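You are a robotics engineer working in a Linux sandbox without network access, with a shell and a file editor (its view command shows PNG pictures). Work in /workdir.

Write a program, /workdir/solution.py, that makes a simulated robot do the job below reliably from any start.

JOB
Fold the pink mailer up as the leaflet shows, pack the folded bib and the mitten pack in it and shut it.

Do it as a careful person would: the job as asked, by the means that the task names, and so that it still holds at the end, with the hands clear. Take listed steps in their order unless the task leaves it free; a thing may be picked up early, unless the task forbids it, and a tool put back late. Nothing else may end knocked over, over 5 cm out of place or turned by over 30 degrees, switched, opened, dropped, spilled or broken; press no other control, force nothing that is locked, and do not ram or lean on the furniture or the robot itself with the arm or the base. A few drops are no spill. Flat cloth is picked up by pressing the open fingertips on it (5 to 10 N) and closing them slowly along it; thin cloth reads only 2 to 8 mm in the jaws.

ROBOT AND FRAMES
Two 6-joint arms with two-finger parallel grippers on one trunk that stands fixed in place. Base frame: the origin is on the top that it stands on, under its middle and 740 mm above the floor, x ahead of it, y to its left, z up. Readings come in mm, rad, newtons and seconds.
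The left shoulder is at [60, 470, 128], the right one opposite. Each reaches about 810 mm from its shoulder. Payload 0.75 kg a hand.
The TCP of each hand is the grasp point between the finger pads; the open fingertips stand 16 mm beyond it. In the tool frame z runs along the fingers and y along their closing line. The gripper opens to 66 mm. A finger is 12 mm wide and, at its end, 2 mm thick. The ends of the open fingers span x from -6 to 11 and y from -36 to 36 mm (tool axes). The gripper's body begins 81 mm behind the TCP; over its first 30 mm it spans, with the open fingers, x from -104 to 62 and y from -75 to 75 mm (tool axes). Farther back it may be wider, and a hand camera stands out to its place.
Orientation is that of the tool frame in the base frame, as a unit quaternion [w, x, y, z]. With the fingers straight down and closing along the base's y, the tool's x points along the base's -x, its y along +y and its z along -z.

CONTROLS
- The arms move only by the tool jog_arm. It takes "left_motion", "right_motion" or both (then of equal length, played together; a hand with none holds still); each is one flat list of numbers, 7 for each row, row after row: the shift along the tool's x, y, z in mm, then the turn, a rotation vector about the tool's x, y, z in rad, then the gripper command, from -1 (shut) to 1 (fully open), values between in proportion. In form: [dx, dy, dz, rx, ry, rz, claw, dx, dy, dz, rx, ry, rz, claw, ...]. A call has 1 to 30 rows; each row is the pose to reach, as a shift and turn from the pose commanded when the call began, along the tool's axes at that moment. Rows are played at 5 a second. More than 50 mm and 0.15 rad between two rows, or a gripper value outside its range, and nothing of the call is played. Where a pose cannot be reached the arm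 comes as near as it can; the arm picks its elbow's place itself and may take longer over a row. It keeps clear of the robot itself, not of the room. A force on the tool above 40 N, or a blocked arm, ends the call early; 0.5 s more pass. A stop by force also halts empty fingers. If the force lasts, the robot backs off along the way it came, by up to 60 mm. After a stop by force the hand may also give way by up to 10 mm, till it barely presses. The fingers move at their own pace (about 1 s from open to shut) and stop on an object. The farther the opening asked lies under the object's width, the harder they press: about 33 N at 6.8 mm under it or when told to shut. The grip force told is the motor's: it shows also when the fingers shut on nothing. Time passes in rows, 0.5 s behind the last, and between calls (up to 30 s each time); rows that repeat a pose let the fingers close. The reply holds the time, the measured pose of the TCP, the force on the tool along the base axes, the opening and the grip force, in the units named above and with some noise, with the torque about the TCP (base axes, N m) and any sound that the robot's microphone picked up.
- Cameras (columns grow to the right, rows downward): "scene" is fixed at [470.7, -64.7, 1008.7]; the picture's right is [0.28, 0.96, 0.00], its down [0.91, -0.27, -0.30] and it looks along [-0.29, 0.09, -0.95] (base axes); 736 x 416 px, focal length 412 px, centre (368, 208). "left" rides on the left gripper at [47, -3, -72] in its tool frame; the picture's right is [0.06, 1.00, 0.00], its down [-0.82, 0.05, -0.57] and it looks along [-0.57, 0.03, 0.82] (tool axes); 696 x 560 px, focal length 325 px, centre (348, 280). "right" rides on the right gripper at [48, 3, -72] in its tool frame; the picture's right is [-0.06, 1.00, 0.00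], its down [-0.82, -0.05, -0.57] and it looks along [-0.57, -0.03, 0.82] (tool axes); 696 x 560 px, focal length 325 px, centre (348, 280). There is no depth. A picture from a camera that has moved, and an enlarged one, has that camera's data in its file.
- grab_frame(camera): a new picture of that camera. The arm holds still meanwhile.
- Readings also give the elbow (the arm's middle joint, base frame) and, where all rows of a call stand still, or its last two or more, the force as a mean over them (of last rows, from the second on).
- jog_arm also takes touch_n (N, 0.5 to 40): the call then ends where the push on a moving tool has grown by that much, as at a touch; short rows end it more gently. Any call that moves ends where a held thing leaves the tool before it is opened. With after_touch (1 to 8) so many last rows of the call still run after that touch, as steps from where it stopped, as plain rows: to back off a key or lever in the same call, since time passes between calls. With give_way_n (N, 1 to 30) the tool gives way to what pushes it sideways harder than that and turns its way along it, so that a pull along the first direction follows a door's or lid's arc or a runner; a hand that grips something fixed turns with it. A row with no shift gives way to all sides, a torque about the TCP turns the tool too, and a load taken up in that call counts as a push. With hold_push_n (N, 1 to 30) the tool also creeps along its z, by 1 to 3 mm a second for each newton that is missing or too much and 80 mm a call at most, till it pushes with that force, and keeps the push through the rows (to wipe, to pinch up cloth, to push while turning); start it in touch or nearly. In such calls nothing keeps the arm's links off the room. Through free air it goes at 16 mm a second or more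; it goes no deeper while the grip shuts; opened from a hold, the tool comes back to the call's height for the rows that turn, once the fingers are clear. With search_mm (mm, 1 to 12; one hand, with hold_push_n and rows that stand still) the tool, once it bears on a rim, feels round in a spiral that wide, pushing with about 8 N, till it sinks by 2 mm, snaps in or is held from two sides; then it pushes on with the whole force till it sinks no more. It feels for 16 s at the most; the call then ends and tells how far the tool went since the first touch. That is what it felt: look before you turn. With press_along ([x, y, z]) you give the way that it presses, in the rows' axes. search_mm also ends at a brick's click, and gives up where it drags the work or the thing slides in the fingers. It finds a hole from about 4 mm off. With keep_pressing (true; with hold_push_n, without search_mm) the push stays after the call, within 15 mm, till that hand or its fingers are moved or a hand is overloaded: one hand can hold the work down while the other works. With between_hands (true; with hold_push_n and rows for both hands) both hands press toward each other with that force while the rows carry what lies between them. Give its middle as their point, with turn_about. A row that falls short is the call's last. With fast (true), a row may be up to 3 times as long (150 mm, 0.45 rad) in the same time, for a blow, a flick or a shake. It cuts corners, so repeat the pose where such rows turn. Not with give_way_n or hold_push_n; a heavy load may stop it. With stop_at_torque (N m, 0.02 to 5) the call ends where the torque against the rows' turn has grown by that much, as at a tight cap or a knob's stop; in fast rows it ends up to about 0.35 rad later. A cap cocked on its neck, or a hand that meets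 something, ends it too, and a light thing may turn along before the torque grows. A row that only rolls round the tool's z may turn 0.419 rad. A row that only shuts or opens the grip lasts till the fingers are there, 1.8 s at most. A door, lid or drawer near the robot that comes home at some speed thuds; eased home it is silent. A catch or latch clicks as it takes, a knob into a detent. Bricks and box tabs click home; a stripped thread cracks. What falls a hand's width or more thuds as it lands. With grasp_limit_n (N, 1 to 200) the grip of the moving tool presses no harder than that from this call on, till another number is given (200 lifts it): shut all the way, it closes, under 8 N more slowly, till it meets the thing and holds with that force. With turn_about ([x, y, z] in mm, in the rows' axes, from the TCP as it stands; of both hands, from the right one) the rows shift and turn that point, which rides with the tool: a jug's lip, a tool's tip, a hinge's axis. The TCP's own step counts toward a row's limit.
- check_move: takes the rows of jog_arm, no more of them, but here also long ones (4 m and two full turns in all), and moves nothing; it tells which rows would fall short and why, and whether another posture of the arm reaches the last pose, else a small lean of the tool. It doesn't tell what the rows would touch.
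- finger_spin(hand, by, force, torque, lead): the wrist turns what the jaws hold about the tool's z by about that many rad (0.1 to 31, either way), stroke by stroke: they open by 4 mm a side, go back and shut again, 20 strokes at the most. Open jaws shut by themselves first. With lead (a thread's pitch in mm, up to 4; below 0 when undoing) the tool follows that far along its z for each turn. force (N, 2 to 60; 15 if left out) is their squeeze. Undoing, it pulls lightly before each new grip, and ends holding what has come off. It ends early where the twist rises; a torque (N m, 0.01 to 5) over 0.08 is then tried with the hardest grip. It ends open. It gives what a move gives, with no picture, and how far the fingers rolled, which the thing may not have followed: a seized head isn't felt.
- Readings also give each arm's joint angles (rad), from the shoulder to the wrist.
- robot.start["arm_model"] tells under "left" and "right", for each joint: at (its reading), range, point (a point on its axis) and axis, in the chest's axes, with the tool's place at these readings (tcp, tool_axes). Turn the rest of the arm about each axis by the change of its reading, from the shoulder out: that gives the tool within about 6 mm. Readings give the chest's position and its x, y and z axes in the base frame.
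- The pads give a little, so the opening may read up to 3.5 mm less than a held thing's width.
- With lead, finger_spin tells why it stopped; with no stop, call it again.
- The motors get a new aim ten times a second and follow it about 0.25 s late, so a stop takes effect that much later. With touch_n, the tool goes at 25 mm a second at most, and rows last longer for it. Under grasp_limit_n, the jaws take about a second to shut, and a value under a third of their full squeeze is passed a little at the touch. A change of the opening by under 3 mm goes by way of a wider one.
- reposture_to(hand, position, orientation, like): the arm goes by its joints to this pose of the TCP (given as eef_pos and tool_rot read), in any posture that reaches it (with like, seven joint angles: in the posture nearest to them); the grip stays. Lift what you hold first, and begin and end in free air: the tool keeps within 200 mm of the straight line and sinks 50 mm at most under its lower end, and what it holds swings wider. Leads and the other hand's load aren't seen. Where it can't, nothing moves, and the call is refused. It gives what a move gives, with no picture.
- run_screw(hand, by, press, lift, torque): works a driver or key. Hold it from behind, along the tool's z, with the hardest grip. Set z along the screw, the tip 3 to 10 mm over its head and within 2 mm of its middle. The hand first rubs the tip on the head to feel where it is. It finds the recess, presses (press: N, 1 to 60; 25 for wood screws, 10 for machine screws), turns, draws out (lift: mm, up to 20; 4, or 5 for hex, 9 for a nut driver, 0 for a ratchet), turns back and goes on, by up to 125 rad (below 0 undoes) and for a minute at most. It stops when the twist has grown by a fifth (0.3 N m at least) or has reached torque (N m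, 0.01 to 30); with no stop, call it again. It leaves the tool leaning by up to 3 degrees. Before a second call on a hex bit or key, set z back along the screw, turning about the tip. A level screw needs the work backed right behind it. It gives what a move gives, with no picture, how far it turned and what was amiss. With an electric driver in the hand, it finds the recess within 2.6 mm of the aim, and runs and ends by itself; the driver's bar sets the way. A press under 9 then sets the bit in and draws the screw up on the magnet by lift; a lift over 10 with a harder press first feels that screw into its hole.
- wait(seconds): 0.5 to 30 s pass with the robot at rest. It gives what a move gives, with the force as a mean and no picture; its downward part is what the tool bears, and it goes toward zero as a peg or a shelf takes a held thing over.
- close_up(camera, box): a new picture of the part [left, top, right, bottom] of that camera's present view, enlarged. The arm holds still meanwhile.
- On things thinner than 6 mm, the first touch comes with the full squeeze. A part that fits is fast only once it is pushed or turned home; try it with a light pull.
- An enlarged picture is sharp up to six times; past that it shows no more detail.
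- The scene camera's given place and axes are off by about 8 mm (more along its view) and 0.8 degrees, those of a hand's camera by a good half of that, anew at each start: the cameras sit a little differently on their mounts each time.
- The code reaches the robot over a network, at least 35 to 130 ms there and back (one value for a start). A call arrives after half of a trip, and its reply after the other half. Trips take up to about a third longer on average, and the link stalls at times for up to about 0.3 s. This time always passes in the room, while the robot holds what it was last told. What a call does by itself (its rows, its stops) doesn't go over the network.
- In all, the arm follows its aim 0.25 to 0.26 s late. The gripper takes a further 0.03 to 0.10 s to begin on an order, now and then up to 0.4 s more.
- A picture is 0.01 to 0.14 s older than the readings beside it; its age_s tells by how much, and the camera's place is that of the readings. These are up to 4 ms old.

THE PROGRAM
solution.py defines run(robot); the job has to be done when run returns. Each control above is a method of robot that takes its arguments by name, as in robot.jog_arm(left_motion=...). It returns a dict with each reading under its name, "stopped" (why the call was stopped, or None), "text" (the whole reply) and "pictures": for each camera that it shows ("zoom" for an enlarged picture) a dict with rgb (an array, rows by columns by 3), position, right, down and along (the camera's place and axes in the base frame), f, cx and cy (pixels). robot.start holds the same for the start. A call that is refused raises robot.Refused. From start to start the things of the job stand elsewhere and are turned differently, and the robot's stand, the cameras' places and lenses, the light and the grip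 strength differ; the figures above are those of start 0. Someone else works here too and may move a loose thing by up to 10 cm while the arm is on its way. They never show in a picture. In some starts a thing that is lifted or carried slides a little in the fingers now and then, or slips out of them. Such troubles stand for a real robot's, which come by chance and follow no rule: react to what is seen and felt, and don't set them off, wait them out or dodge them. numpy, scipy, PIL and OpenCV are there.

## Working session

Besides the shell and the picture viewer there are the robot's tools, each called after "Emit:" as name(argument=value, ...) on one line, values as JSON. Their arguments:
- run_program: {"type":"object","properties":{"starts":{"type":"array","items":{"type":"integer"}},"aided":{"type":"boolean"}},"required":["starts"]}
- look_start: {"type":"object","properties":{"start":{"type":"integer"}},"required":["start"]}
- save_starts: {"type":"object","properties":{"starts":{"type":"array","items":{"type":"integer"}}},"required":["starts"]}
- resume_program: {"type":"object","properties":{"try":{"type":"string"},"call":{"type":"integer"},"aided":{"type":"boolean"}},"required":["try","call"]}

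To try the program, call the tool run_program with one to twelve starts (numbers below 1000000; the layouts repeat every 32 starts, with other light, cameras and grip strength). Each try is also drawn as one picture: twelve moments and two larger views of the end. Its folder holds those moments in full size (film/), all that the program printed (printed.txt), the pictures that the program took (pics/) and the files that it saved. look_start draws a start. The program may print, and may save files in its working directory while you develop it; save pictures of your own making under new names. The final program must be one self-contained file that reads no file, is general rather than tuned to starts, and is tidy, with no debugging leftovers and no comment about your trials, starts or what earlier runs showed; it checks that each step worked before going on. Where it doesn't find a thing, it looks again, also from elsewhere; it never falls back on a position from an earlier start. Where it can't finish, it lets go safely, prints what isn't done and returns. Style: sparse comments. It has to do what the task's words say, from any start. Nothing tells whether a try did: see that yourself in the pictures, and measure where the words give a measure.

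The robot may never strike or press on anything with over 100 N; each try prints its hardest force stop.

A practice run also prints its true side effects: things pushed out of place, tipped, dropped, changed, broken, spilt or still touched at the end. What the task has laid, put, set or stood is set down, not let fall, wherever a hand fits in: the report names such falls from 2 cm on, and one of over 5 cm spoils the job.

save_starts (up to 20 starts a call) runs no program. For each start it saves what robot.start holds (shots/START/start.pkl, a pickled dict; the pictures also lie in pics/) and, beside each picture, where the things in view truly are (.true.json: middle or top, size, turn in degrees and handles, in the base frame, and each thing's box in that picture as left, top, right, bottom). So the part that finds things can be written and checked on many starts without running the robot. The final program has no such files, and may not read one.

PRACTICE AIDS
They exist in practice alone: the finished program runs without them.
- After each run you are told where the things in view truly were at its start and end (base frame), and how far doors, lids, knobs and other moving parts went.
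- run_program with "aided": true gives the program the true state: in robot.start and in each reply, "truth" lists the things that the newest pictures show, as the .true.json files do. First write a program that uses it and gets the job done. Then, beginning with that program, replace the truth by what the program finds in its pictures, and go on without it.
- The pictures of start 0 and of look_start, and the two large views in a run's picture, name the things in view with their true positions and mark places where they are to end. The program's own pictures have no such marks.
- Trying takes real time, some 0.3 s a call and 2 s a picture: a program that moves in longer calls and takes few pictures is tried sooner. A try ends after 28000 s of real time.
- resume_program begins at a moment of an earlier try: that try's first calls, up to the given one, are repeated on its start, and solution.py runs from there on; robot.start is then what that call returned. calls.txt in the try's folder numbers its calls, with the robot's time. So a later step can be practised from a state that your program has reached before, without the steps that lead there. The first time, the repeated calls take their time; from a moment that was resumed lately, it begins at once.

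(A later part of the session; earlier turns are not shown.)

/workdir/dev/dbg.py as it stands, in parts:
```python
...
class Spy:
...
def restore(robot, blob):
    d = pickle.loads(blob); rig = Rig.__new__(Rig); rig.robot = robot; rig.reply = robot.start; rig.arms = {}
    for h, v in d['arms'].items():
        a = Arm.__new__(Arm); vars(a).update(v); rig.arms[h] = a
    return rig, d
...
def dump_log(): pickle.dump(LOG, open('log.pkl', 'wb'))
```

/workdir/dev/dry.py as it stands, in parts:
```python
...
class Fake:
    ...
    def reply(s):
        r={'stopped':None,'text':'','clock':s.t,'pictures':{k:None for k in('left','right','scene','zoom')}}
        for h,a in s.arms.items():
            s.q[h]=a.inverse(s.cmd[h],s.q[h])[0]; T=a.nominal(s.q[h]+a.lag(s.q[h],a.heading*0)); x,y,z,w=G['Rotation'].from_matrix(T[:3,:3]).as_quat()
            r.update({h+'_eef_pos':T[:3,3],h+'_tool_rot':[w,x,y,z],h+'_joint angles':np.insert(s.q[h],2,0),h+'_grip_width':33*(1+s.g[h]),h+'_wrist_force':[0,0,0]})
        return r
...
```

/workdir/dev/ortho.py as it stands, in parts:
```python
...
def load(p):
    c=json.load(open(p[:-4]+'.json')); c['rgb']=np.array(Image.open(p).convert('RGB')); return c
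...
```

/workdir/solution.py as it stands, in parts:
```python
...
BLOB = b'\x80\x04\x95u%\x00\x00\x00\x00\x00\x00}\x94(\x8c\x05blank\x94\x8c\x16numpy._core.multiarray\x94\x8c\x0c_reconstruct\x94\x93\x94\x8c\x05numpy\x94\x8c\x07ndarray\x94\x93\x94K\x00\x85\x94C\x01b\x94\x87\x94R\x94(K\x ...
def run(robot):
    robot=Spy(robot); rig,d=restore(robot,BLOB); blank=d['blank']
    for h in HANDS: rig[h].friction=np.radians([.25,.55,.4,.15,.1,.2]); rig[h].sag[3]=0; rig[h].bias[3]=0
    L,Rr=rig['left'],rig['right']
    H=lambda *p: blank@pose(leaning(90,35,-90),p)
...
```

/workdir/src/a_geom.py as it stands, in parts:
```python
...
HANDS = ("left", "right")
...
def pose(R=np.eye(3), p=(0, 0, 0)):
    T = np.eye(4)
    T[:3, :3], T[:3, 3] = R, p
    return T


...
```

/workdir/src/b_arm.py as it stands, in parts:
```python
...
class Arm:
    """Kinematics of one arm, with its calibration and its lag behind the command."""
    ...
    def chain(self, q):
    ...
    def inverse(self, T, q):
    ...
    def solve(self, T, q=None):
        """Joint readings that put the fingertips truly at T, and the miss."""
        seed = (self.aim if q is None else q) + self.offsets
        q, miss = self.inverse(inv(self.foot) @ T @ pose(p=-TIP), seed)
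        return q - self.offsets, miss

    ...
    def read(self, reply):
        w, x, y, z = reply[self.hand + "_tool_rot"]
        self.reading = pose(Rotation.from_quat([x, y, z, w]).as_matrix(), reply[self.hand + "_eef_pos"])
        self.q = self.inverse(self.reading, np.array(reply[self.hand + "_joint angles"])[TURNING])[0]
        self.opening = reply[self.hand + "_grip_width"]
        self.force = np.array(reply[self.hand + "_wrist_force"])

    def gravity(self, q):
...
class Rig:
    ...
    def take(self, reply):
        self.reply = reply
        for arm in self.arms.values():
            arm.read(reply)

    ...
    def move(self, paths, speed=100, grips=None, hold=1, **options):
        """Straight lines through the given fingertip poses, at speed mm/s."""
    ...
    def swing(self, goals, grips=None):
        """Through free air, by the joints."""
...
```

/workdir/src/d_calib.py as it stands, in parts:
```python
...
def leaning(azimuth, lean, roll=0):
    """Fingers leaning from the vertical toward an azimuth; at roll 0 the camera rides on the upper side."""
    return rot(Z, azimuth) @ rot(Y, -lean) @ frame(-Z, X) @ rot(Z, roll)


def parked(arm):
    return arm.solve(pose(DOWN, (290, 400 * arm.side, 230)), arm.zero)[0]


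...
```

```bash
cd /workdir; cat src/c_vision.py src/d_calib.py; cat dev/dbg.py dev/mk.sh dev/dry.py dev/e6.py
```

```text
# ---------------------------------------------------------------- pictures

CARD = 3.0
# Half of the blank's outline; x runs from the lid to the front wall, y across.
OUTLINE = [
    [(106.3, 0), (107.5, 5.4), (112, 9.4), (117.2, 11), (117.2, 85), (115, 86.5), (113.5, 110), (99.2, 135),
     (61.6, 135), (57.7, 131)],
    [(55.5, 138), (55.5, 152)], [(51.2, 153), (48.3, 219.7), (39.2, 219.7)], [(17.4, 219.7), (0, 219.7)],
    [(0, 219.7), (-17.4, 219.7)], [(-39.2, 219.7), (-48.3, 219.7), (-51.2, 153)], [(-55.5, 152), (-55.5, 138)],
    [(-57.7, 131), (-61.6, 135), (-99.3, 135), (-113.6, 110.5), (-115.2, 86.5)],
    [(-121.6, 86), (-125, 95), (-131, 104), (-140.4, 113.8), (-151, 122.6), (-164.8, 131.5), (-197, 131.7),
     (-216.3, 78.5)],
    [(-223.3, 73), (-257, 72.8), (-266, 71), (-274, 66), (-278, 59.5), (-279.7, 52), (-279.7, 0)]]
SLOTS = [[(x + 11.3 * s, 82.2 - 2.3 * s), (x - 11.3 * s, 82.2 - 2.3 * s)] for x in (-28.4, 28.4) for s in (1, -1)]
FINGER_CORNERS = vec((7.7, -33.6, 17.5), (-2.6, -33.6, 17.3), (7.7, 33.6, 17.5), (-2.6, 33.6, 17.3))


def edge_samples(lines, step=4.0):
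    """Points along both halves of the given lines, with their outward normals."""
    points, normals = [], []
    for line in lines:
        for a, b in zip(vec(*line), vec(*line[1:])):
            length = np.linalg.norm(b - a)
            count = int(length / step) if length > 5 else 0
            for side in (1, -1):
                for k in range(count):
                    x, y = a + (b - a) * (k + 0.5) / count
                    points.append((x, y * side, CARD))
                    normals.append(((b - a)[1] / length, -(b - a)[0] / length * side, 0))
    return vec(*points), vec(*normals)


BLANK_EDGES = edge_samples(OUTLINE + SLOTS)


def camera_pose(picture):
    return pose(orthonormal(np.c_[picture["right"], picture["down"], picture["along"]]), picture["position"])


def pixels(picture, P):
    """Pixels of points given in the camera's axes."""
    return P[..., :2] / np.maximum(P[..., 2:], 1) * picture["f"] + (picture["cx"], picture["cy"])


def on_plane(picture, camera, uv, height):
    uv = np.asarray(uv, float)
    rays = np.c_[(uv - (picture["cx"], picture["cy"])) / picture["f"], np.ones(len(uv))] @ camera[:3, :3].T
    return camera[:3, 3] + rays * ((height - camera[2, 3]) / np.minimum(rays[:, 2], -0.05))[:, None]


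def sample(image, uv):
    return cv2.remap(image, (uv[..., 0] - 0.5).astype("f4"), (uv[..., 1] - 0.5).astype("f4"), cv2.INTER_LINEAR,
                     borderMode=cv2.BORDER_REPLICATE)


def magenta(rgb):
    r, g, b = np.moveaxis(rgb.astype("f4"), 2, 0)
    return r + b - 2 * g


def pink_mask(rgb):
    smooth = cv2.GaussianBlur(rgb, (0, 0), 1.0)
    share = magenta(smooth) / (smooth.sum(2) + 40.0)
    return share > max(0.06, 0.5 * np.percentile(share, 99.5))


def find_blank(picture, camera):
    """Rough pose of the flat blank, by trying all turns of its shape on the pink area."""
    scale, half = 4.0, 200
    grid = (np.dstack(np.meshgrid(*[np.arange(-half, half)] * 2, indexing="ij")) * scale)
    ground = np.dstack([grid, np.full(grid.shape[:2], CARD)])
    uv = pixels(picture, apply(inv(camera), ground))
    pink = sample(pink_mask(picture["rgb"]).astype("f4"), uv)
    bright = sample(picture["rgb"].max(2).astype("f4"), uv)
    seen = (uv > 0).all(2) & (uv < picture["rgb"].shape[1::-1]).all(2) & (bright > 0.4 * np.median(bright[pink > 0.5]))
    score = ((2 * pink - 1) * seen).astype("f4")
    half_outline = vec(*[p for line in OUTLINE for p in line])
    shape = np.r_[half_outline, half_outline[::-1] * (1, -1)]
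    best = (-np.inf,)
    for yaw in range(-180, 180, 3):
        template = np.zeros((151, 151), "f4")
        corners = shape @ rot(Z, yaw)[:2, :2].T / scale + 75
        cv2.fillPoly(template, [np.round(corners[:, ::-1]).astype("i4")], 1.0)
        _, value, _, (j, i) = cv2.minMaxLoc(cv2.matchTemplate(score, template, cv2.TM_CCORR))
        best = max(best, (value / template.sum(), (i + 75 - half) * scale, (j + 75 - half) * scale, yaw))
    return flat(*best[1:]), best[0]


def fit_blank(picture, guess, reaches=(40, 30, 22, 15, 10, 7, 5, 4, 3, 3), edges=BLANK_EDGES):
    """Pose of the flat blank in the camera's axes, the middle of what was seen, and the share of edges found."""
    colour, bright = magenta(picture["rgb"]), picture["rgb"].max(2).astype("f4")
    level, dark, T = np.percentile(colour, 97), 0.33 * np.percentile(bright, 90), guess
    for reach in reaches:
        P, N = apply(T, edges[0]), edges[1] @ T[:3, :3].T
        uv = pixels(picture, P)
        inside = (P[:, 2] > 30) & (uv > 4).all(1) & (uv < vec(*colour.shape[::-1]) - 4).all(1)
        if inside.sum() < 30:
            return guess, guess[:3, 3], 0.0
        P, N, uv = P[inside], N[inside], uv[inside]
        n = (pixels(picture, P + 0.1 * np.cross(T[:3, 2], N)) - uv)[:, ::-1] * (1, -1)
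        n *= (np.sign(((pixels(picture, P + 0.1 * N) - uv) * n).sum(1)) / np.linalg.norm(n, axis=1))[:, None]
        steps = np.arange(-reach - 1, reach + 1.01, 0.5)
        profile = sample(cv2.GaussianBlur(colour, (0, 0), max(0.8, reach / 12)), uv[:, None] + steps[:, None] * n[:, None])
        fall, steps = profile[:, :-2] - profile[:, 2:], steps[1:-1]
        k = np.clip((fall * np.exp(-0.5 * (steps / reach) ** 2)).argmax(1), 1, len(steps) - 2)
        a, b, c = (fall[np.arange(len(k)), k + d] for d in (-1, 0, 1))
        shift = steps[k] + 0.25 * np.clip((a - c) / np.minimum(a - 2 * b + c, -1e-6), -2, 2)
        beyond = sample(bright, (uv + (shift + 9)[:, None] * n)[:, None])[:, 0]
        good = (b > 0.1 * level / max(1, reach / 10)) & (beyond > dark)
        if good.sum() < 30:
            return guess, guess[:3, 3], 0.0
        P, n, shift = P[good], n[good], shift[good]
        pull = np.c_[n, -(n * P[:, :2]).sum(1) / P[:, 2]] * picture["f"] / P[:, 2:]
        middle, x = P.mean(0), np.zeros(6)
        J = np.c_[pull, np.cross(P - middle, pull)]
        for _ in range(6):
            rest = shift - J @ x
            spread = max(0.35, 1.5 * np.median(abs(rest)))
            w = 1 / (1 + (rest / spread / 1.5) ** 2) ** 2 / spread ** 2
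            x = np.linalg.solve(J.T @ (J * w[:, None]) + np.diag([0.01] * 3 + [300] * 3), J.T @ (w * shift))
        T = pose(expm(x[3:]), middle + x[:3]) @ pose(p=-middle) @ T
    return T, middle, (abs(shift - J @ x) < 1).sum() / inside.sum()


def find_finger_corners(pictures):
    """The two inner corners of each open fingertip, in pixels."""
    stack = np.sort([cv2.GaussianBlur(p["rgb"][..., 0].astype("f4"), (0, 0), 0.7) for p in pictures], axis=0)
    light = stack[-max(1, len(pictures) // 3):].mean(0)
    width = light.shape[1]
    dark = light < 0.5 * (np.median(light[150:280, 300:400]) + np.percentile(light[280:420], 10))
    labels = cv2.connectedComponents(cv2.morphologyEx(dark.astype("u1"), cv2.MORPH_OPEN, np.ones((3, 3))))[1]

    def edge(a, b, outward):
        shares, steps = np.linspace(0, 1, 14), np.arange(-7, 7.01, 0.25)
        for _ in range(2):
            n = unit(b - a)[::-1] * (1, -1)
            n *= np.sign(n @ outward)
            rise = np.diff(sample(light, (a + shares[:, None] * (b - a))[:, None] + steps[:, None] * n), axis=1)
            rise = np.maximum(rise - 0.5 * rise.max(1, keepdims=True), 1e-9)
            slope, level = np.polyfit(shares, rise @ (steps[1:] - 0.125) / rise.sum(1), 1)
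            a, b = a + level * n, b + (level + slope) * n
        return np.cross([*a, 1], [*b, 1])

    corners = []
    for side, columns in ((-1, slice(120, width // 2)), (1, slice(width // 2, width - 120))):
        part = np.zeros_like(labels)
        part[130:340, columns] = labels[130:340, columns]
        points = np.argwhere(part == np.bincount(part[part > 0]).argmax())[:, ::-1] + 0.5
        a = points[(points @ (0.6 * side, 0.8)).argmin()]
        near = points[np.linalg.norm(points - a, axis=1) < 60]
        b = near[(near @ (0.99 * side, 0.13)).argmin()]
        end = edge(a + 0.2 * (b - a), a + 0.8 * (b - a), (-side, 0))
        for flank in (edge(a + (12 * side, 2), a + (45 * side, 11), (0, -1)),
                      edge(b + (3 * side, 7), b + (18 * side, 42), (-side, 0))):
            crossing = np.cross(end, flank)
            corners.append(crossing[:2] / crossing[2])
    return vec(*corners)


# ---------------------------------------------------------------- calibration

DOWN = frame(-Z, -X)
CAMERA = vec(47, 0, -72) - TIP
ERROR_SPREAD = vec(4, 4, 5, 0.8, 0.8, 2, 1.5, 1.5, 4, 2, 3, 6, 6, 6, 0.5, 0.5, 0.5)


def leaning(azimuth, lean, roll=0):
    """Fingers leaning from the vertical toward an azimuth; at roll 0 the camera rides on the upper side."""
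    return rot(Z, azimuth) @ rot(Y, -lean) @ frame(-Z, X) @ rot(Z, roll)


def parked(arm):
    return arm.solve(pose(DOWN, (290, 400 * arm.side, 230)), arm.zero)[0]


def viewpoints(arm, blank, count):
    """Reachable views of the blank whose joint angles differ as much as they can."""
    rng, found = np.random.default_rng(0), []
    for _ in range(600):
        R = leaning(arm.side * rng.uniform(-165, -15), rng.uniform(0, 55), rng.uniform(-180, 180))
        sight = R @ unit((-0.45, 0, 0.9))
        spot = apply(blank, (rng.uniform(-20, 30), arm.side * rng.uniform(-10, 70), 0))
        tip = spot - sight * rng.uniform(190, 290) - R @ CAMERA
        if sight[2] > -0.65 or tip[2] < 70 or min(np.hypot(*(tip - k * R[:, 2])[:2]) for k in (0, 110, 220)) < 170:
            continue
        q, miss = arm.solve(pose(R, tip), parked(arm))
        if miss < 1 and abs(q[3]) < 1.2 and 0.45 < q[2] and 0.45 < q[4] < 2.1 and abs(q[5]) < 2.8:
            found.append(q)
        if len(found) == 50:
            break
    if len(found) < count:
        raise Failed("the mailer lies out of the hands' sight")
    found, weight = vec(*found), vec(3, 2, 1.5, 2, 2, 0.6)
    chosen = [found[np.linalg.norm((found - found.mean(0)) * weight, axis=1).argmin()]]
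    while len(chosen) < count:
        gaps = np.linalg.norm((found[:, None] - chosen) * weight, axis=2).min(1)
        chosen.append(found[gaps.argmax()])
    return sorted(chosen, key=lambda q: q[5])


def solve_errors(rig, views, corners, blank):
    """Errors of both arms and the blank's pose, from views of the blank and of the fingertips."""
    def residuals(x):
        out = [x[:34] / np.tile(ERROR_SPREAD, 2) * 0.35]
        sheet = blank @ flat(*x[34:])
        for i, hand in enumerate(HANDS):
            arm = rig[hand]
            arm.set_errors(x[17 * i:17 * i + 17])
            for view in views[hand]:
                camera = arm.correction(view["q"]) @ camera_pose(view["picture"]) @ arm.mount
                error = inv(view["blank"] @ inv(sheet) @ camera)
                out += [apply(error, view["middle"]) - view["middle"], np.degrees(logm(error[:3, :3])) * 4]
            if hand in corners:
                seat, picture, seen = corners[hand]
                out.append(1.5 * (pixels(picture, apply(inv(seat @ arm.mount), FINGER_CORNERS)) - seen).ravel())
        return np.concatenate(out)

    fit = least_squares(residuals, np.r_[rig["left"].errors, rig["right"].errors, 0, 0, 0], max_nfev=8)
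    return blank @ flat(*fit.x[34:]), np.sqrt(np.mean(residuals(fit.x)[34:] ** 2))


def calibrate(rig, blank, count=8):
    views, corners = {hand: [] for hand in HANDS}, {}
    for hand in HANDS:
        arm, offset = rig[hand], np.eye(4)
        for q in viewpoints(arm, blank, count):
            rig.swing({hand: q})
            picture = rig.picture(hand)
            camera = arm.correction(arm.q) @ camera_pose(picture) @ arm.mount
            rough, _ = find_blank(picture, camera)
            fits = [fit_blank(picture, inv(camera) @ guess) for guess in (offset @ blank, rough)]
            seen, middle, share = max(fits, key=lambda fit: fit[2])
            if share > 0.5:
                views[hand].append(dict(q=arm.q, picture=picture, blank=seen, middle=middle,
                                        seat=inv(arm.reading) @ camera_pose(picture)))
                offset = camera @ seen @ inv(blank)
        rig.swing({hand: parked(arm)})
        seats = np.mean([view["seat"] for view in views[hand]], axis=0)
        corners[hand] = (pose(orthonormal(seats[:3, :3]), seats[:3, 3]), picture,
                         find_finger_corners([view["picture"] for view in views[hand]]))
    blank, rest = solve_errors(rig, views, corners, blank)
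    print("calibrated", [len(v) for v in views.values()], round(rest, 2))
    return blank


# ---- development helpers
import pickle, os
np.set_printoptions(precision=1, suppress=True, linewidth=200)
TRUTH = {}
SEEN = set()
def short(n): return n.replace('pink mailer ', '').replace('right ', 'R').replace('left ', 'L').replace(' wall', '').replace('wall ', '').replace(' ', '_')
class Spy:
    def __init__(s, robot): s._r = robot; s.start = robot.start; s.Refused = robot.Refused; s.calls = 0; s.note(robot.start)
    def note(s, r):
        if 'truth' in r:
            SEEN.clear()
            for t in r['truth']: TRUTH[short(t['name'])] = t; SEEN.add(short(t['name']))
        if r.get('stopped'): print('   STOP', r['stopped'][:150])
        extra = [l[:160] for l in r['text'].split('\n') if l and 'left_eef_pos' in r and not l.startswith(('clock', 'left_', 'right_', 'chest', 'left joints', 'right joints', 'stop'))]
        if extra: print('   TXT', extra)
        return r
    def __getattr__(s, n):
        def f(**k): s.calls += 1; return s.note(getattr(s._r, n)(**k))
        return f
def true_box():
    m = TRUTH['pink_mailer']; return flat(*m['centre'][:2], m['yaw'] - 90)
def angles():
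    m = TRUTH.get('pink_mailer')
    if not m: return ''
    return f"box {m['centre']} {m['yaw']-90:.0f} t{m['tilt']} " + ' '.join(f"{n}{'' if n in SEEN else '?'}={t['now']:.0f}" for n, t in sorted(TRUTH.items()) if abs(t.get('now', 0)) > 0.4)
def show(rig, tag, box, *hands):
    o = f"#{rig.robot.calls} {tag}"
    for h in hands:
        a = rig[h]; T = inv(box) @ a.tip; G = inv(box) @ a.target
        o += f" | {h[0]} {T[:3,3]} e{T[:3,3]-G[:3,3]} F{box[:3,:3].T@a.force} w{a.opening:.0f}"
    print(o, '|', angles())
def save(rig, name, **more):
    pickle.dump(dict(more, arms=rig.arms if False else {h: {k: v for k, v in vars(a).items()} for h, a in rig.arms.items()}), open(name + '.pkl', 'wb'))
    print('saved', name, 'at call', rig.robot.calls)
def restore(robot, blob):
    d = pickle.loads(blob); rig = Rig.__new__(Rig); rig.robot = robot; rig.reply = robot.start; rig.arms = {}
    for h, v in d['arms'].items():
        a = Arm.__new__(Arm); vars(a).update(v); rig.arms[h] = a
    return rig, d
import atexit
LOG = []
_play = Rig.play
def _logged(s, tracks, *a, **k):
    r = _play(s, tracks, *a, **k)
    LOG.append(dict(call=s.robot.calls, moved=list(tracks), reply={k: v for k, v in s.reply.items() if k not in ('pictures', 'text')},
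                    **{h: dict(q=x.q, aim=x.aim, command=x.command, heading=x.heading.copy(), n=len(tracks.get(h, [])), last=[t[0] for t in tracks.get(h, [])[-3:]]) for h, x in s.arms.items()}))
    return r
Rig.play = _logged
def dump_log(): pickle.dump(LOG, open('log.pkl', 'wb'))
#!/bin/bash
# mk.sh experiment.py [state.pkl]
cd /workdir
cat src/[a-y]_*.py dev/dbg.py > solution.py
if [ -n "$2" ]; then python3 -c "import sys;print('BLOB =',repr(open('$2','rb').read()))" >> solution.py; fi
cat $1 >> solution.py
python3 -m py_compile solution.py
# kinematic dry run of solution.py (needs a BLOB state)
import runpy,sys,io,contextlib,numpy as np,pickle,traceback
G=runpy.run_path('/workdir/solution.py'); g=G['run'].__globals__
class Refused(Exception): pass
class Fake:
    Refused=Refused
    def __init__(s):
        d=pickle.loads(G['BLOB']); s.cmd={h:v['command'].copy() for h,v in d['arms'].items()}; s.t=0
        s.arms={}
        for h,v in d['arms'].items():
            a=G['Arm'].__new__(G['Arm']); vars(a).update(v); s.arms[h]=a
        s.q={h:a.q for h,a in s.arms.items()}; s.g={h:a.grip for h,a in s.arms.items()}; s.start=s.reply(); s.n=0
    def reply(s):
        r={'stopped':None,'text':'','clock':s.t,'pictures':{k:None for k in('left','right','scene','zoom')}}
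        for h,a in s.arms.items():
            s.q[h]=a.inverse(s.cmd[h],s.q[h])[0]; T=a.nominal(s.q[h]+a.lag(s.q[h],a.heading*0)); x,y,z,w=G['Rotation'].from_matrix(T[:3,:3]).as_quat()
            r.update({h+'_eef_pos':T[:3,3],h+'_tool_rot':[w,x,y,z],h+'_joint angles':np.insert(s.q[h],2,0),h+'_grip_width':33*(1+s.g[h]),h+'_wrist_force':[0,0,0]})
        return r
    def jog_arm(s,**k):
        s.n+=1
        for h in s.cmd:
            mm=k.get(h+"_motion")
            if mm is None: continue
            m=np.array(mm).reshape(-1,7); prev=np.eye(4); f=3 if k.get('fast') else 1
            for r in m:
                T=G['pose'](G['expm'](r[3:6]),r[:3]); dd,aa=G['apart'](prev,T); prev=T
                if dd>50*f or aa>.15*f: raise Refused(f'row too long {dd} {aa}')
                s.q[h]=s.arms[h].inverse(s.cmd[h]@T,s.q[h])[0]
            s.cmd[h]=s.cmd[h]@T; s.g[h]=m[-1,6]
        s.t+=len(m)*.2+.6
        return s.reply()
    def wait(s,seconds): s.t+=seconds; return s.reply()
    def grab_frame(s,camera): return s.reply()
    def close_up(s,**k): return s.reply()
f=Fake(); o=io.StringIO(); import os; os.chdir('/tmp')
try:
    with contextlib.redirect_stdout(o): G['run'](f)
    print('dry ok',f.n,'moves',round(f.t),'s')
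except Exception: print(o.getvalue()[-400:]); print(traceback.format_exc()[-700:])
if len(sys.argv)>1: print(o.getvalue())
def run(robot):
    robot=Spy(robot); rig,d=restore(robot,BLOB); blank=d['blank']
    for h in HANDS: rig[h].friction=np.radians([.25,.55,.4,.15,.1,.2]); rig[h].sag[3]=0; rig[h].bias[3]=0
    L,Rr=rig['left'],rig['right']
    H=lambda *p: blank@pose(leaning(90,35,-90),p)
    Rl=leaning(-150,35,90)
    T=lambda *p: blank@pose(Rl,p)
    A=lambda a,r: T(54+r*cosd(a),55,1.5+r*sind(a))
    rig.swing({'right':Rr.solve(H(-20,-50,40))[0],'left':L.solve(T(130,55,40))[0]},grips={'right':-1,'left':-1})
    rig.move({'right':[H(-20,-50,8)],'left':[T(130,55,8)]},speed=50)
    rig.move({'right':[H(-20,-50,0)],'left':[T(130,55,0)]},speed=15); 
    sh=lambda tag: show(rig,tag,blank,'left')
    show(rig,'down',blank,'right','left'); rig.picture('right')
    rig.move({'left':[T(118,55,1)]},speed=15); sh('touch')
    for a,r in((2,62),(6,60),(12,59),(20,59),(30,59),(45,60)):
        rig.move({'left':[A(a,r)]},speed=15); sh((a,r))
    rig.picture('right')
    rig.move({'left':[A(45,80),T(135,55,4)]},speed=60); sh('back')
    rig.move({'left':[T(100,55,4)]},speed=40); sh('under')
    for top in(60,90,110,130):
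        rig.move({'left':[A(a,45) for a in range(top-40,top+1,10)]},speed=50); sh(top)
        if top in(90,130): rig.picture('right')
        rig.move({'left':[A(a,47) for a in range(top,top-61,-10) if a>=10]},speed=50); sh('rel')
    rig.picture('right')
    for i in range(2): robot.wait(seconds=4); sh('wait')
    dump_log(); save(rig,'end',blank=blank)
```

View /workdir/start0/pics/000_scene.png

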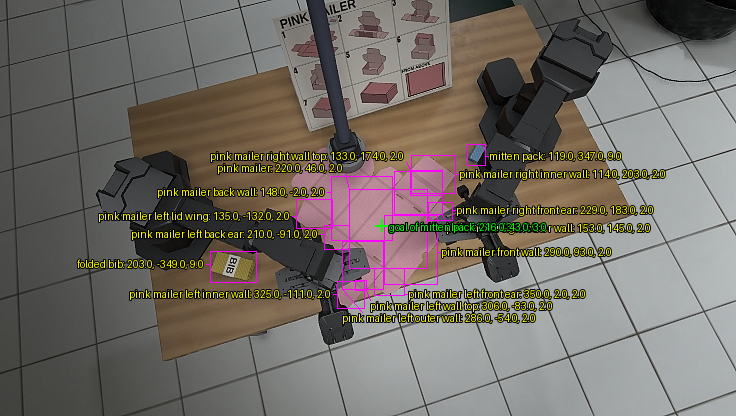

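```bash
cd /workdir; ls runs/012_start4 runs/012_start4/pics runs/011_start4/pics runs/003_start6/pics runs/004_start10/pics; cat dev/e5.py; cat runs/011_start4/printed.txt | cut -c1-260; cat dev/mont.py
```

```text
runs/003_start6/pics:
000_left.json
000_left.png
000_right.json
000_right.png
000_scene.json
000_scene.png
001_zoom.json
001_zoom.png
002_zoom.json
002_zoom.png
003_zoom.json
003_zoom.png
004_zoom.json
004_zoom.png
005_zoom.json
005_zoom.png
006_zoom.json
006_zoom.png
007_zoom.json
007_zoom.png
008_zoom.json
008_zoom.png
009_zoom.json
009_zoom.png
011_left.json
011_left.png
012_scene.json
012_scene.png

runs/004_start10/pics:
000_left.json
000_left.png
000_right.json
000_right.png
000_scene.json
000_scene.png
003_scene.json
003_scene.png
004_zoom.json
004_zoom.png
005_zoom.json
005_zoom.png
006_zoom.json
006_zoom.png
007_zoom.json
007_zoom.png
008_zoom.json
008_zoom.png
009_zoom.json
009_zoom.png
010_zoom.json
010_zoom.png
011_zoom.json
011_zoom.png
012_zoom.json
012_zoom.png
013_zoom.json
013_zoom.png
014_zoom.json
014_zoom.png
015_zoom.json
015_zoom.png
017_right.json
017_right.png
018_zoom.json
018_zoom.png
021_left.json
021_left.png
022_zoom.json
022_zoom.png
023_scene.json
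023_scene.png

runs/011_start4/pics:
059_left.json
059_left.png
064_left.json
064_left.png
069_left.json
069_left.png

runs/012_start4:
calls.txt
end.pkl
film
film.png
log.pkl
pics
printed.txt
solution.py

runs/012_start4/pics:
054_right.json
054_right.png
064_right.json
064_right.png
071_right.json
071_right.png
078_right.json
078_right.png
080_right.json
080_right.png
def run(robot):
    robot=Spy(robot); rig,d=restore(robot,BLOB); blank=d['blank']
    for h in HANDS: rig[h].friction=np.radians([.25,.55,.4,.15,.1,.2]); rig[h].sag[3]=0; rig[h].bias[3]=0
    L,Rr=rig['left'],rig['right']
    H=lambda *p: blank@pose(leaning(90,25,-90),p)
    Rl=leaning(-90,55,90); low=-34*np.sign(Rl[2,1])
    T=lambda *p: blank@pose(Rl,vec(*p)-Rl@vec(0,low,0))
    rig.swing({'right':Rr.solve(H(0,-20,40))[0],'left':L.solve(T(0,232,40))[0]},grips={'right':-1})
    rig.move({'right':[H(0,-20,8)],'left':[T(0,232,8)]},speed=50)
    rig.move({'right':[H(0,-20,0)],'left':[T(0,232,0)]},speed=15); 
    def sh(tag):
        print(tag,(inv(blank)@L.tip@vec(0,low,0,1))[:3],blank[:3,:3].T@L.force,angles())
    show(rig,'down',blank,'right'); sh('down')
    rig.move({'left':[T(0,220,0.5)]},speed=15); sh('touch')
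    for y,z in((217,3),(214,7),(211,12),(208,20),(205,30),(200,40),(188,60),(175,75)):
        rig.move({'left':[T(0,y,z)]},speed=15); sh((y,z))
        if z in(12,40): rig.picture('left')
    rig.move({'left':[T(0,240,75)]},speed=40); sh('back'); rig.picture('left')
    for i in range(2): robot.wait(seconds=2); sh('wait')
    dump_log()
#3 down | r [  0.1 -17.3   2.7] e[0.1 2.7 2.7] F[ 0.2 -0.1  3.6] w0 | box [192.0, -13.0, 2.0] 2 t0 
down [  2.1 229.9   1.4] [0.3 0.5 3.3] box [192.0, -13.0, 2.0] 2 t0 
touch [  0.9 219.3   1.3] [-1.9  3.7  2.5] box [192.0, -13.0, 2.0] 2 t0 
(217, 3) [  1.1 219.2   1.5] [ 2.   5.8 -2.8] box [192.0, -13.0, 2.0] 2 t0 
(214, 7) [  1.2 218.8   3. ] [ 0.5  8.1 -4.8] box [192.0, -13.0, 2.0] 2 t0 Router=0 Rtop=0
(211, 12) [  1.6 217.4   6.6] [-0.4  9.3 -4.7] box [192.0, -15.0, 2.0] 2 t0 Rinner=2 Router=0 Rtop=2
(208, 20) [  2.2 212.2  16.9] [ 0.6  7.4 -4.2] box [193.0, -18.0, 2.0] 2 t0 Rinner=6 Router=1 Rtop=6
(205, 30) [  2.4 208.9  27.2] [-0.   6.9 -4.1] box [193.0, -19.0, 2.0] 2 t0 Rinner=9 Router=3 Rtop=9
(200, 40) [  2.2 203.4  37.5] [-0.6  6.8 -1.8] box [193.0, -19.0, 2.0] 2 t0 Rinner=15 Router=2 Rtop=15
(188, 60) [  2.5 189.9  59.1] [ 1.8  4.5 -0.9] box [193.0, -19.0, 2.0] 2 t0 Rinner=15 Router=7 Rtop=27
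(175, 75) [  0.8 175.5  75.2] [ 1.1  0.7 -2.8] box [193.0, -19.0, 2.0] 2 t0 Rinner=1 Rtop=9
back [ -0.5 238.   76.2] [ 2.8 -4.4 -1. ] box [193.0, -19.0, 2.0] 2 t0 Rinner=1 Rtop=9
wait [ -0.5 238.   76.2] [ 2.8 -4.4 -1. ] box [193.0, -19.0, 2.0] 2 t0 Rinner=1 Rtop=9
wait [ -0.5 238.   76.2] [ 2.8 -4.4 -1. ] box [193.0, -19.0, 2.0] 2 t0 Rinner=1 Rtop=9
import sys,glob
from PIL import Image,ImageDraw
# usage: mont.py cols scale files...
cols=int(sys.argv[1]); sc=float(sys.argv[2]); fs=sys.argv[3:]
ims=[Image.open(f).convert('RGB') for f in fs]
ims=[i.resize((int(i.width*sc),int(i.height*sc)),Image.LANCZOS) for i in ims]
w=max(i.width for i in ims); rows=[ims[i:i+cols] for i in range(0,len(ims),cols)]
W=Image.new('RGB',(w*cols,sum(max(i.height for i in r) for r in rows))); d=ImageDraw.Draw(W); y=0;k=0
for r in rows:
    for j,i in enumerate(r):
        W.paste(i,(j*w,y)); d.text((j*w+3,y+2),fs[k].split('/')[-1][:-4],fill=(255,255,0)); k+=1
    y+=max(i.height for i in r)
W.save('/tmp/a.png')
```

```bash
cd /workdir; python3 dev/mont.py 3 0.6 runs/004_start10/pics/00[4-9]_zoom.png runs/004_start10/pics/01[0-2]_zoom.png
```

```text
(no output)
```

View /tmp/a.png

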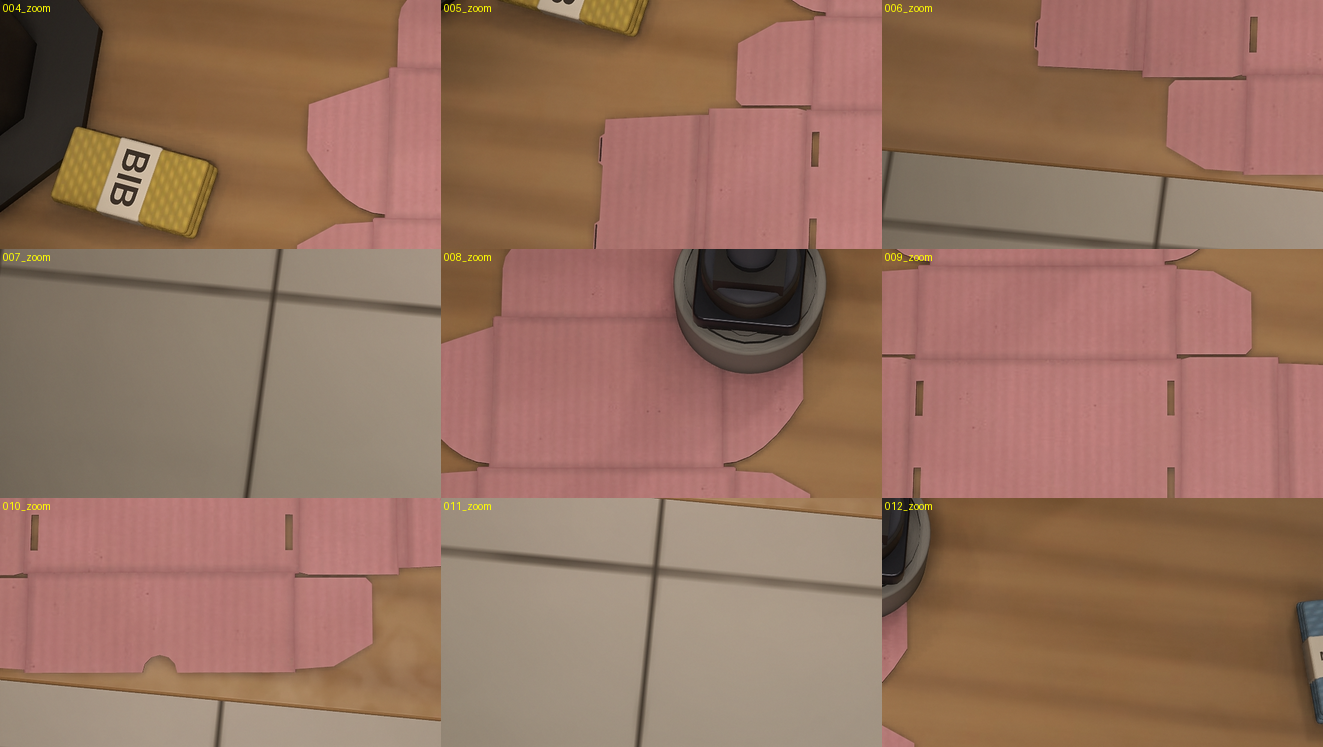

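```bash
cd /workdir; python3 dev/mont.py 3 0.62 runs/003_start6/pics/00[1-9]_zoom.png
```

```text
(no output)
```

View /tmp/a.png

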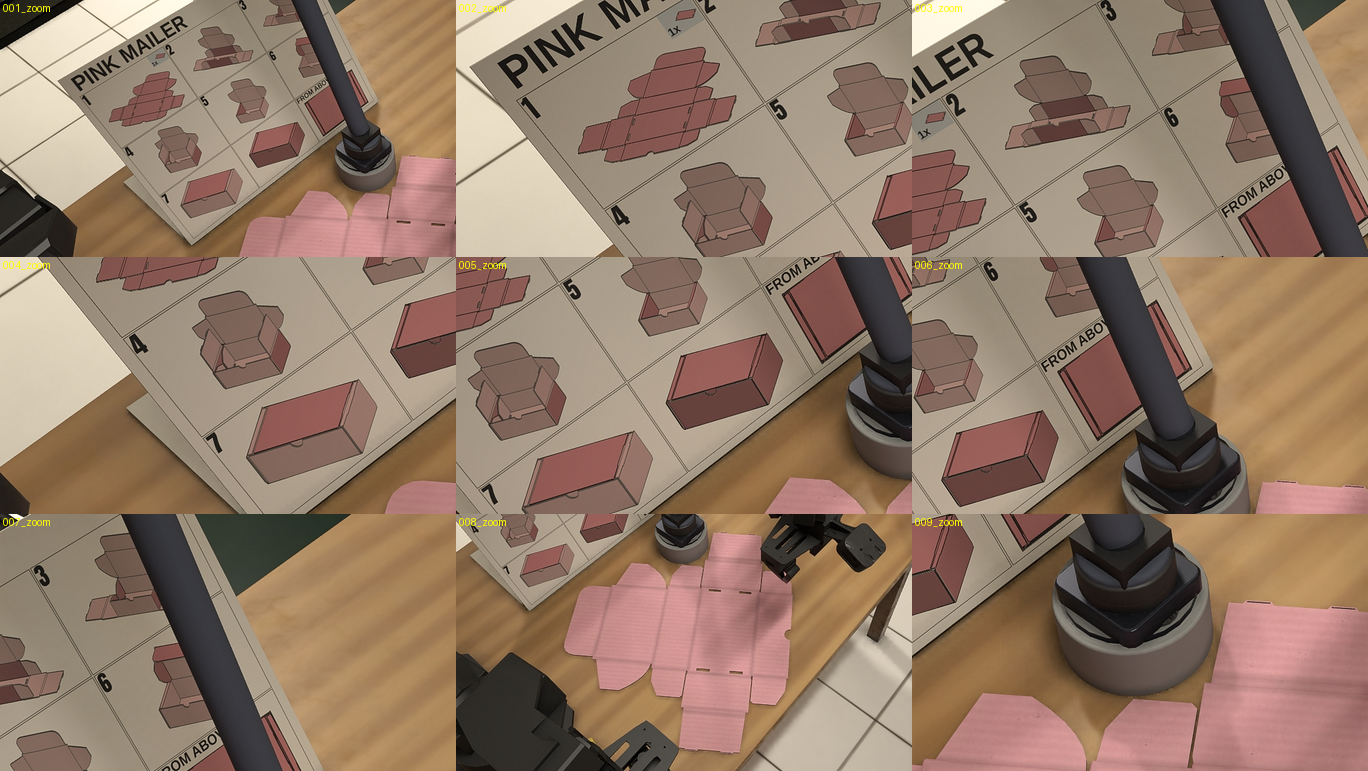

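```bash
cd /workdir; cat > dev/lib2.py <<'EOF'
import glob,pickle,sys
_src=''.join(open(f).read() for f in sorted(glob.glob('/workdir/src/[a-y]_*.py')))
exec(compile(_src,'src','exec'))
np.set_printoptions(precision=2,suppress=True,linewidth=200)
def arms_of(path):
    d=pickle.load(open(path,'rb')); out={}
    for h,v in d['arms'].items():
        a=Arm.__new__(Arm); vars(a).update(v); out[h]=a
    return out,d
EOF
cat > dev/k1.py <<'EOF'
exec(open('/workdir/dev/lib2.py').read())
A,d=arms_of('runs/008_start4/cal.pkl')
for h in HANDS:
    a=A[h]; D=[];T=[];Gv=[]
    for r in ('011','012'):
        for e in pickle.load(open(f'runs/{r}_start4/log.pkl','rb')):
            q=e[h]['q']; c=a.inverse(e[h]['command'],q)[0]
            P,pts,ax=a.chain(q); J=np.c_[np.cross(ax,P[:3,3]-pts)/1000,ax]
            tau=J@np.r_[e['reply'][h+'_wrist_force'],e['reply'][h+'_torque']]
            D.append(q-c);T.append(tau);Gv.append(a.gravity(q))
            if h=='left': print(r,np.degrees(q-c),tau,e[h]['heading'].round(1))
    D,T,Gv=map(np.array,(D,T,Gv))
    for j in range(6):
        M=np.c_[D[:,j],Gv[:,j],np.ones(len(D))]; x=np.linalg.lstsq(M,T[:,j],rcond=None)[0]
        print(h,j,x,np.std(M@x-T[:,j]).round(3),np.std(T[:,j]).round(3))
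EOF
python3 dev/k1.py
```

```text
011 [-0.38 -0.03 -0.44  0.42  0.31 -0.76] [-0.62 -0.19 -0.59  0.12 -0.28 -0.07] [ 1.  1.  1.  1. -1. -1.]
011 [-0.29 -0.2  -0.53  0.37  0.33 -0.29] [-0.42 -0.9  -1.27  0.35  0.27  0.01] [ 0.9  1.   1.   1.   1.  -1. ]
011 [-0.31 -0.07 -0.44  0.68  0.53 -0.55] [-0.16 -0.74 -0.59  0.16  0.31  0.04] [ 0.9  1.   1.   1.   1.  -1. ]
011 [-0.36 -0.18  0.45  0.88  0.62 -0.63] [ 0.08 -0.31  0.98 -0.2   0.17  0.05] [ 1.  1. -1.  1. -1. -1.]
011 [-0.68  0.38  0.51  0.11  0.1  -0.38] [-1.15  1.13  1.79 -0.12 -1.24  0.02] [ 1.  -1.  -1.  -0.8 -1.   1. ]
011 [-0.8   0.55  0.92  0.76 -0.11 -1.18] [-1.03  1.89  3.32 -0.47 -1.72 -0.05] [ 1. -1. -1. -1. -1.  1.]
011 [-0.85  0.52  1.05  0.73 -0.5  -1.21] [-0.92  2.    3.97 -0.66 -1.77 -0.08] [ 1. -1. -1. -1. -1.  1.]
011 [-0.77  0.3   0.71  0.22 -0.41 -0.65] [-0.99  1.69  3.11 -0.49 -1.48 -0.02] [ 1. -1. -1. -1. -1.  1.]
011 [-0.85  0.29  0.6  -0.25 -0.32 -0.44] [-0.79  1.6   3.13 -0.57 -1.28 -0.03] [ 1. -1. -1. -1. -1.  1.]
011 [-0.72  0.24  0.76  0.41 -0.23 -1.02] [-0.63  1.    2.7  -0.53 -0.93 -0.02] [ 1. -1. -1. -1. -1.  1.]
011 [-0.51  0.09  0.7   0.81 -0.31 -1.43] [-0.95  0.41  1.16 -0.29 -0.69 -0.09] [ 1. -1. -1. -1. -1.  1.]
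011 [ 0.01 -0.03  0.45  0.06 -0.62 -0.31] [-0.41  0.86  0.9  -0.13 -0.38  0.01] [ 1. -1. -1. -1. -1.  1.]
011 [ 0.95  0.03 -0.1   1.08 -0.6  -0.86] [-0.25  0.13 -1.23  0.36 -0.4  -0.01] [-1. -1.  1. -1.  1.  1.]
012 [-0.31 -0.25 -0.16 -0.46  0.15  0.52] [ 0.45  0.38  1.98 -0.46  1.44  0.01] [ 1.  1. -1.  1. -1. -1.]
012 [-0.22 -0.17 -0.91 -0.26  0.43  0.46] [-0.17 -0.73 -0.36  0.07  0.09  0.03] [ 0.9  1.   1.   1.  -1.  -1. ]
012 [-0.24 -0.12 -0.9  -0.11  0.33  0.25] [-0.52 -1.22 -0.76  0.1   0.01  0.05] [ 0.9  1.   1.   1.  -1.  -1. ]
012 [-1.12  0.96 -0.95 -0.02  0.33  0.16] [-2.14 -1.12 -2.4   0.04 -1.44  0.01] [ 1.  -1.   1.   1.  -1.  -0.7]
012 [-0.82  1.25 -0.93 -0.04  0.26 -0.04] [-2.15  0.18 -2.09 -0.17 -1.85 -0.04] [ 1.  -1.   1.   1.  -0.8  1. ]
012 [-0.78  1.31 -0.73 -0.13  0.06 -0.36] [-1.22  0.17 -1.74 -0.03 -1.53 -0.08] [ 1. -1.  1.  1.  1.  1.]
012 [-0.41  1.41 -0.8   0.07  0.12 -0.26] [-0.71  0.36 -1.77  0.12 -1.64 -0.09] [ 1.  -1.   1.   0.3  1.   1. ]
012 [-0.36  1.22 -0.59  0.11 -0.08 -0.47] [-0.9   0.55 -1.64  0.15 -1.65 -0.01] [ 1.  -1.   1.  -0.9  1.   1. ]
012 [-0.42  1.29 -0.84  0.05  0.09 -0.47] [-0.79  0.03 -1.99  0.35 -1.64 -0.07] [ 1. -1.  1. -1.  1.  1.]
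012 [-0.26  1.14 -0.55 -0.07 -0.13 -0.37] [-1.08  0.53 -1.72  0.12 -1.71 -0.02] [ 1.  -1.   1.  -0.7  1.   1. ]
012 [ 0.38 -0.2  -0.01 -0.19  0.35  0.32] [ 0.61  0.36  1.65 -0.25  1.25  0.08] [-1.   1.  -1.   0.7 -1.  -1. ]
012 [-1.04  1.06 -0.66 -0.38  0.06  0.19] [-1.77  0.17 -1.94 -0.05 -1.66  0.05] [ 1.  -1.   1.   1.  -1.  -0.6]
012 [-0.2   1.17 -0.74 -0.57  0.14  0.15] [-0.78  0.78 -1.43 -0.   -1.42 -0.08] [ 1. -1.  1.  1. -1.  1.]
012 [ 0.4  -0.28  0.15 -0.31  0.11  0.33] [ 0.9   0.03  1.58 -0.19  1.27  0.04] [-1.  1. -1.  1. -1. -1.]
012 [-0.28  1.06 -0.76 -0.54  0.21 -0.2 ] [-0.54  0.74 -1.22 -0.   -1.24 -0.11] [ 1. -1.  1.  1. -1.  1.]
012 [ 0.38 -0.29  0.18 -0.1  -0.03  0.36] [ 0.81 -0.62  1.23  0.08  1.28  0.08] [-1.  1. -1. -1. -1. -1.]
012 [-0.18  0.9  -0.41 -0.53 -0.05 -0.01] [-0.48  0.46 -1.61  0.21 -1.32 -0.06] [ 1. -1.  1.  1. -1.  1.]
012 [ 0.33 -0.47  0.38  0.08 -0.16  0.04] [1.14 0.01 1.78 0.01 1.37 0.1 ] [-1.  1. -1. -1.  1. -1.]
012 [-0.27  0.93 -0.58 -0.49  0.01  0.22] [-0.86  0.48 -1.53  0.09 -1.29  0.  ] [ 1. -1.  1.  1. -1. -1.]
012 [ 0.32 -0.26  0.18 -0.2   0.06  0.63] [ 0.97  0.54  1.92 -0.18  1.16  0.06] [-1.  1. -1. -1.  1. -1.]
left 0 [78.14  0.   -0.09] 0.49 0.799
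left 1 [30.45 -0.09  0.92] 0.681 0.794
left 2 [164.36   0.1    0.16] 0.775 1.9
left 3 [11.73 -1.72 -0.69] 0.233 0.269
left 4 [53.53  0.57 -0.45] 1.058 1.102
left 5 [   6.19 1007.53   -0.18] 0.04 0.055
right 0 [46.57  0.   -0.05] 0.257 0.29
right 1 [187.8   -0.56   4.82] 0.383 0.498
right 2 [82.84  0.43 -2.66] 0.34 0.412
right 3 [-8.66  9.56  1.3 ] 0.058 0.078
right 4 [53.53 -1.68  0.42] 0.163 0.171
right 5 [  1.72 407.63   0.11] 0.033 0.034
```

```bash
cd /workdir; cat > dev/e7.py <<'EOF'
def run(robot):
    robot=Spy(robot); rig,d=restore(robot,BLOB); blank=d['blank']
    rng=np.random.default_rng(1)
    for h in HANDS:
        a=rig[h]; a.learn_lag=lambda:None; a.friction*=0; a.sag*=0; a.bias*=0
        T=a.command.copy(); T[2,3]+=10; x,y,z,w=Rotation.from_matrix(T[:3,:3]).as_quat()
        if hasattr(robot._r,'reposture_to'):
            rig.take(robot.reposture_to(hand=h,position=[float(v) for v in T[:3,3]],orientation=[float(v) for v in (w,x,y,z)]))
            print(rig.reply['text'])
        a.command=T; a.aim=a.inverse(T,a.q)[0]
    for i in range(14):
        goals={}
        for h in HANDS:
            a=rig[h]
            while 1:
                R=leaning(a.side*rng.uniform(-150,-30),rng.uniform(0,60),a.side*90+rng.uniform(-80,80))
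                q,miss=a.solve(pose(R,(rng.uniform(150,330),a.side*rng.uniform(90,220),rng.uniform(70,130))),parked(a))
                if miss<1 and abs(q[3])<1.5 and q[2]>.45 and .3<q[4]<2.1 and abs(q[5])<2.8: break
            goals[h]=q
        rig.swing(goals)
        for k in range(4):
            rig.move({h:[pose(p=rng.normal(0,1,3)*[10,10,3,10][k])@rig[h].target] for h in HANDS},speed=[40,15,15,80][k],hold=[1,1,1,0][k])
            if k==3: rig.move({h:[rig[h].target] for h in HANDS},hold=2)
    dump_log()
EOF
dev/mk.sh dev/e7.py runs/008_start4/cal.pkl; python3 dev/dry.py
```

```text
dry ok 85 moves 165 s
```

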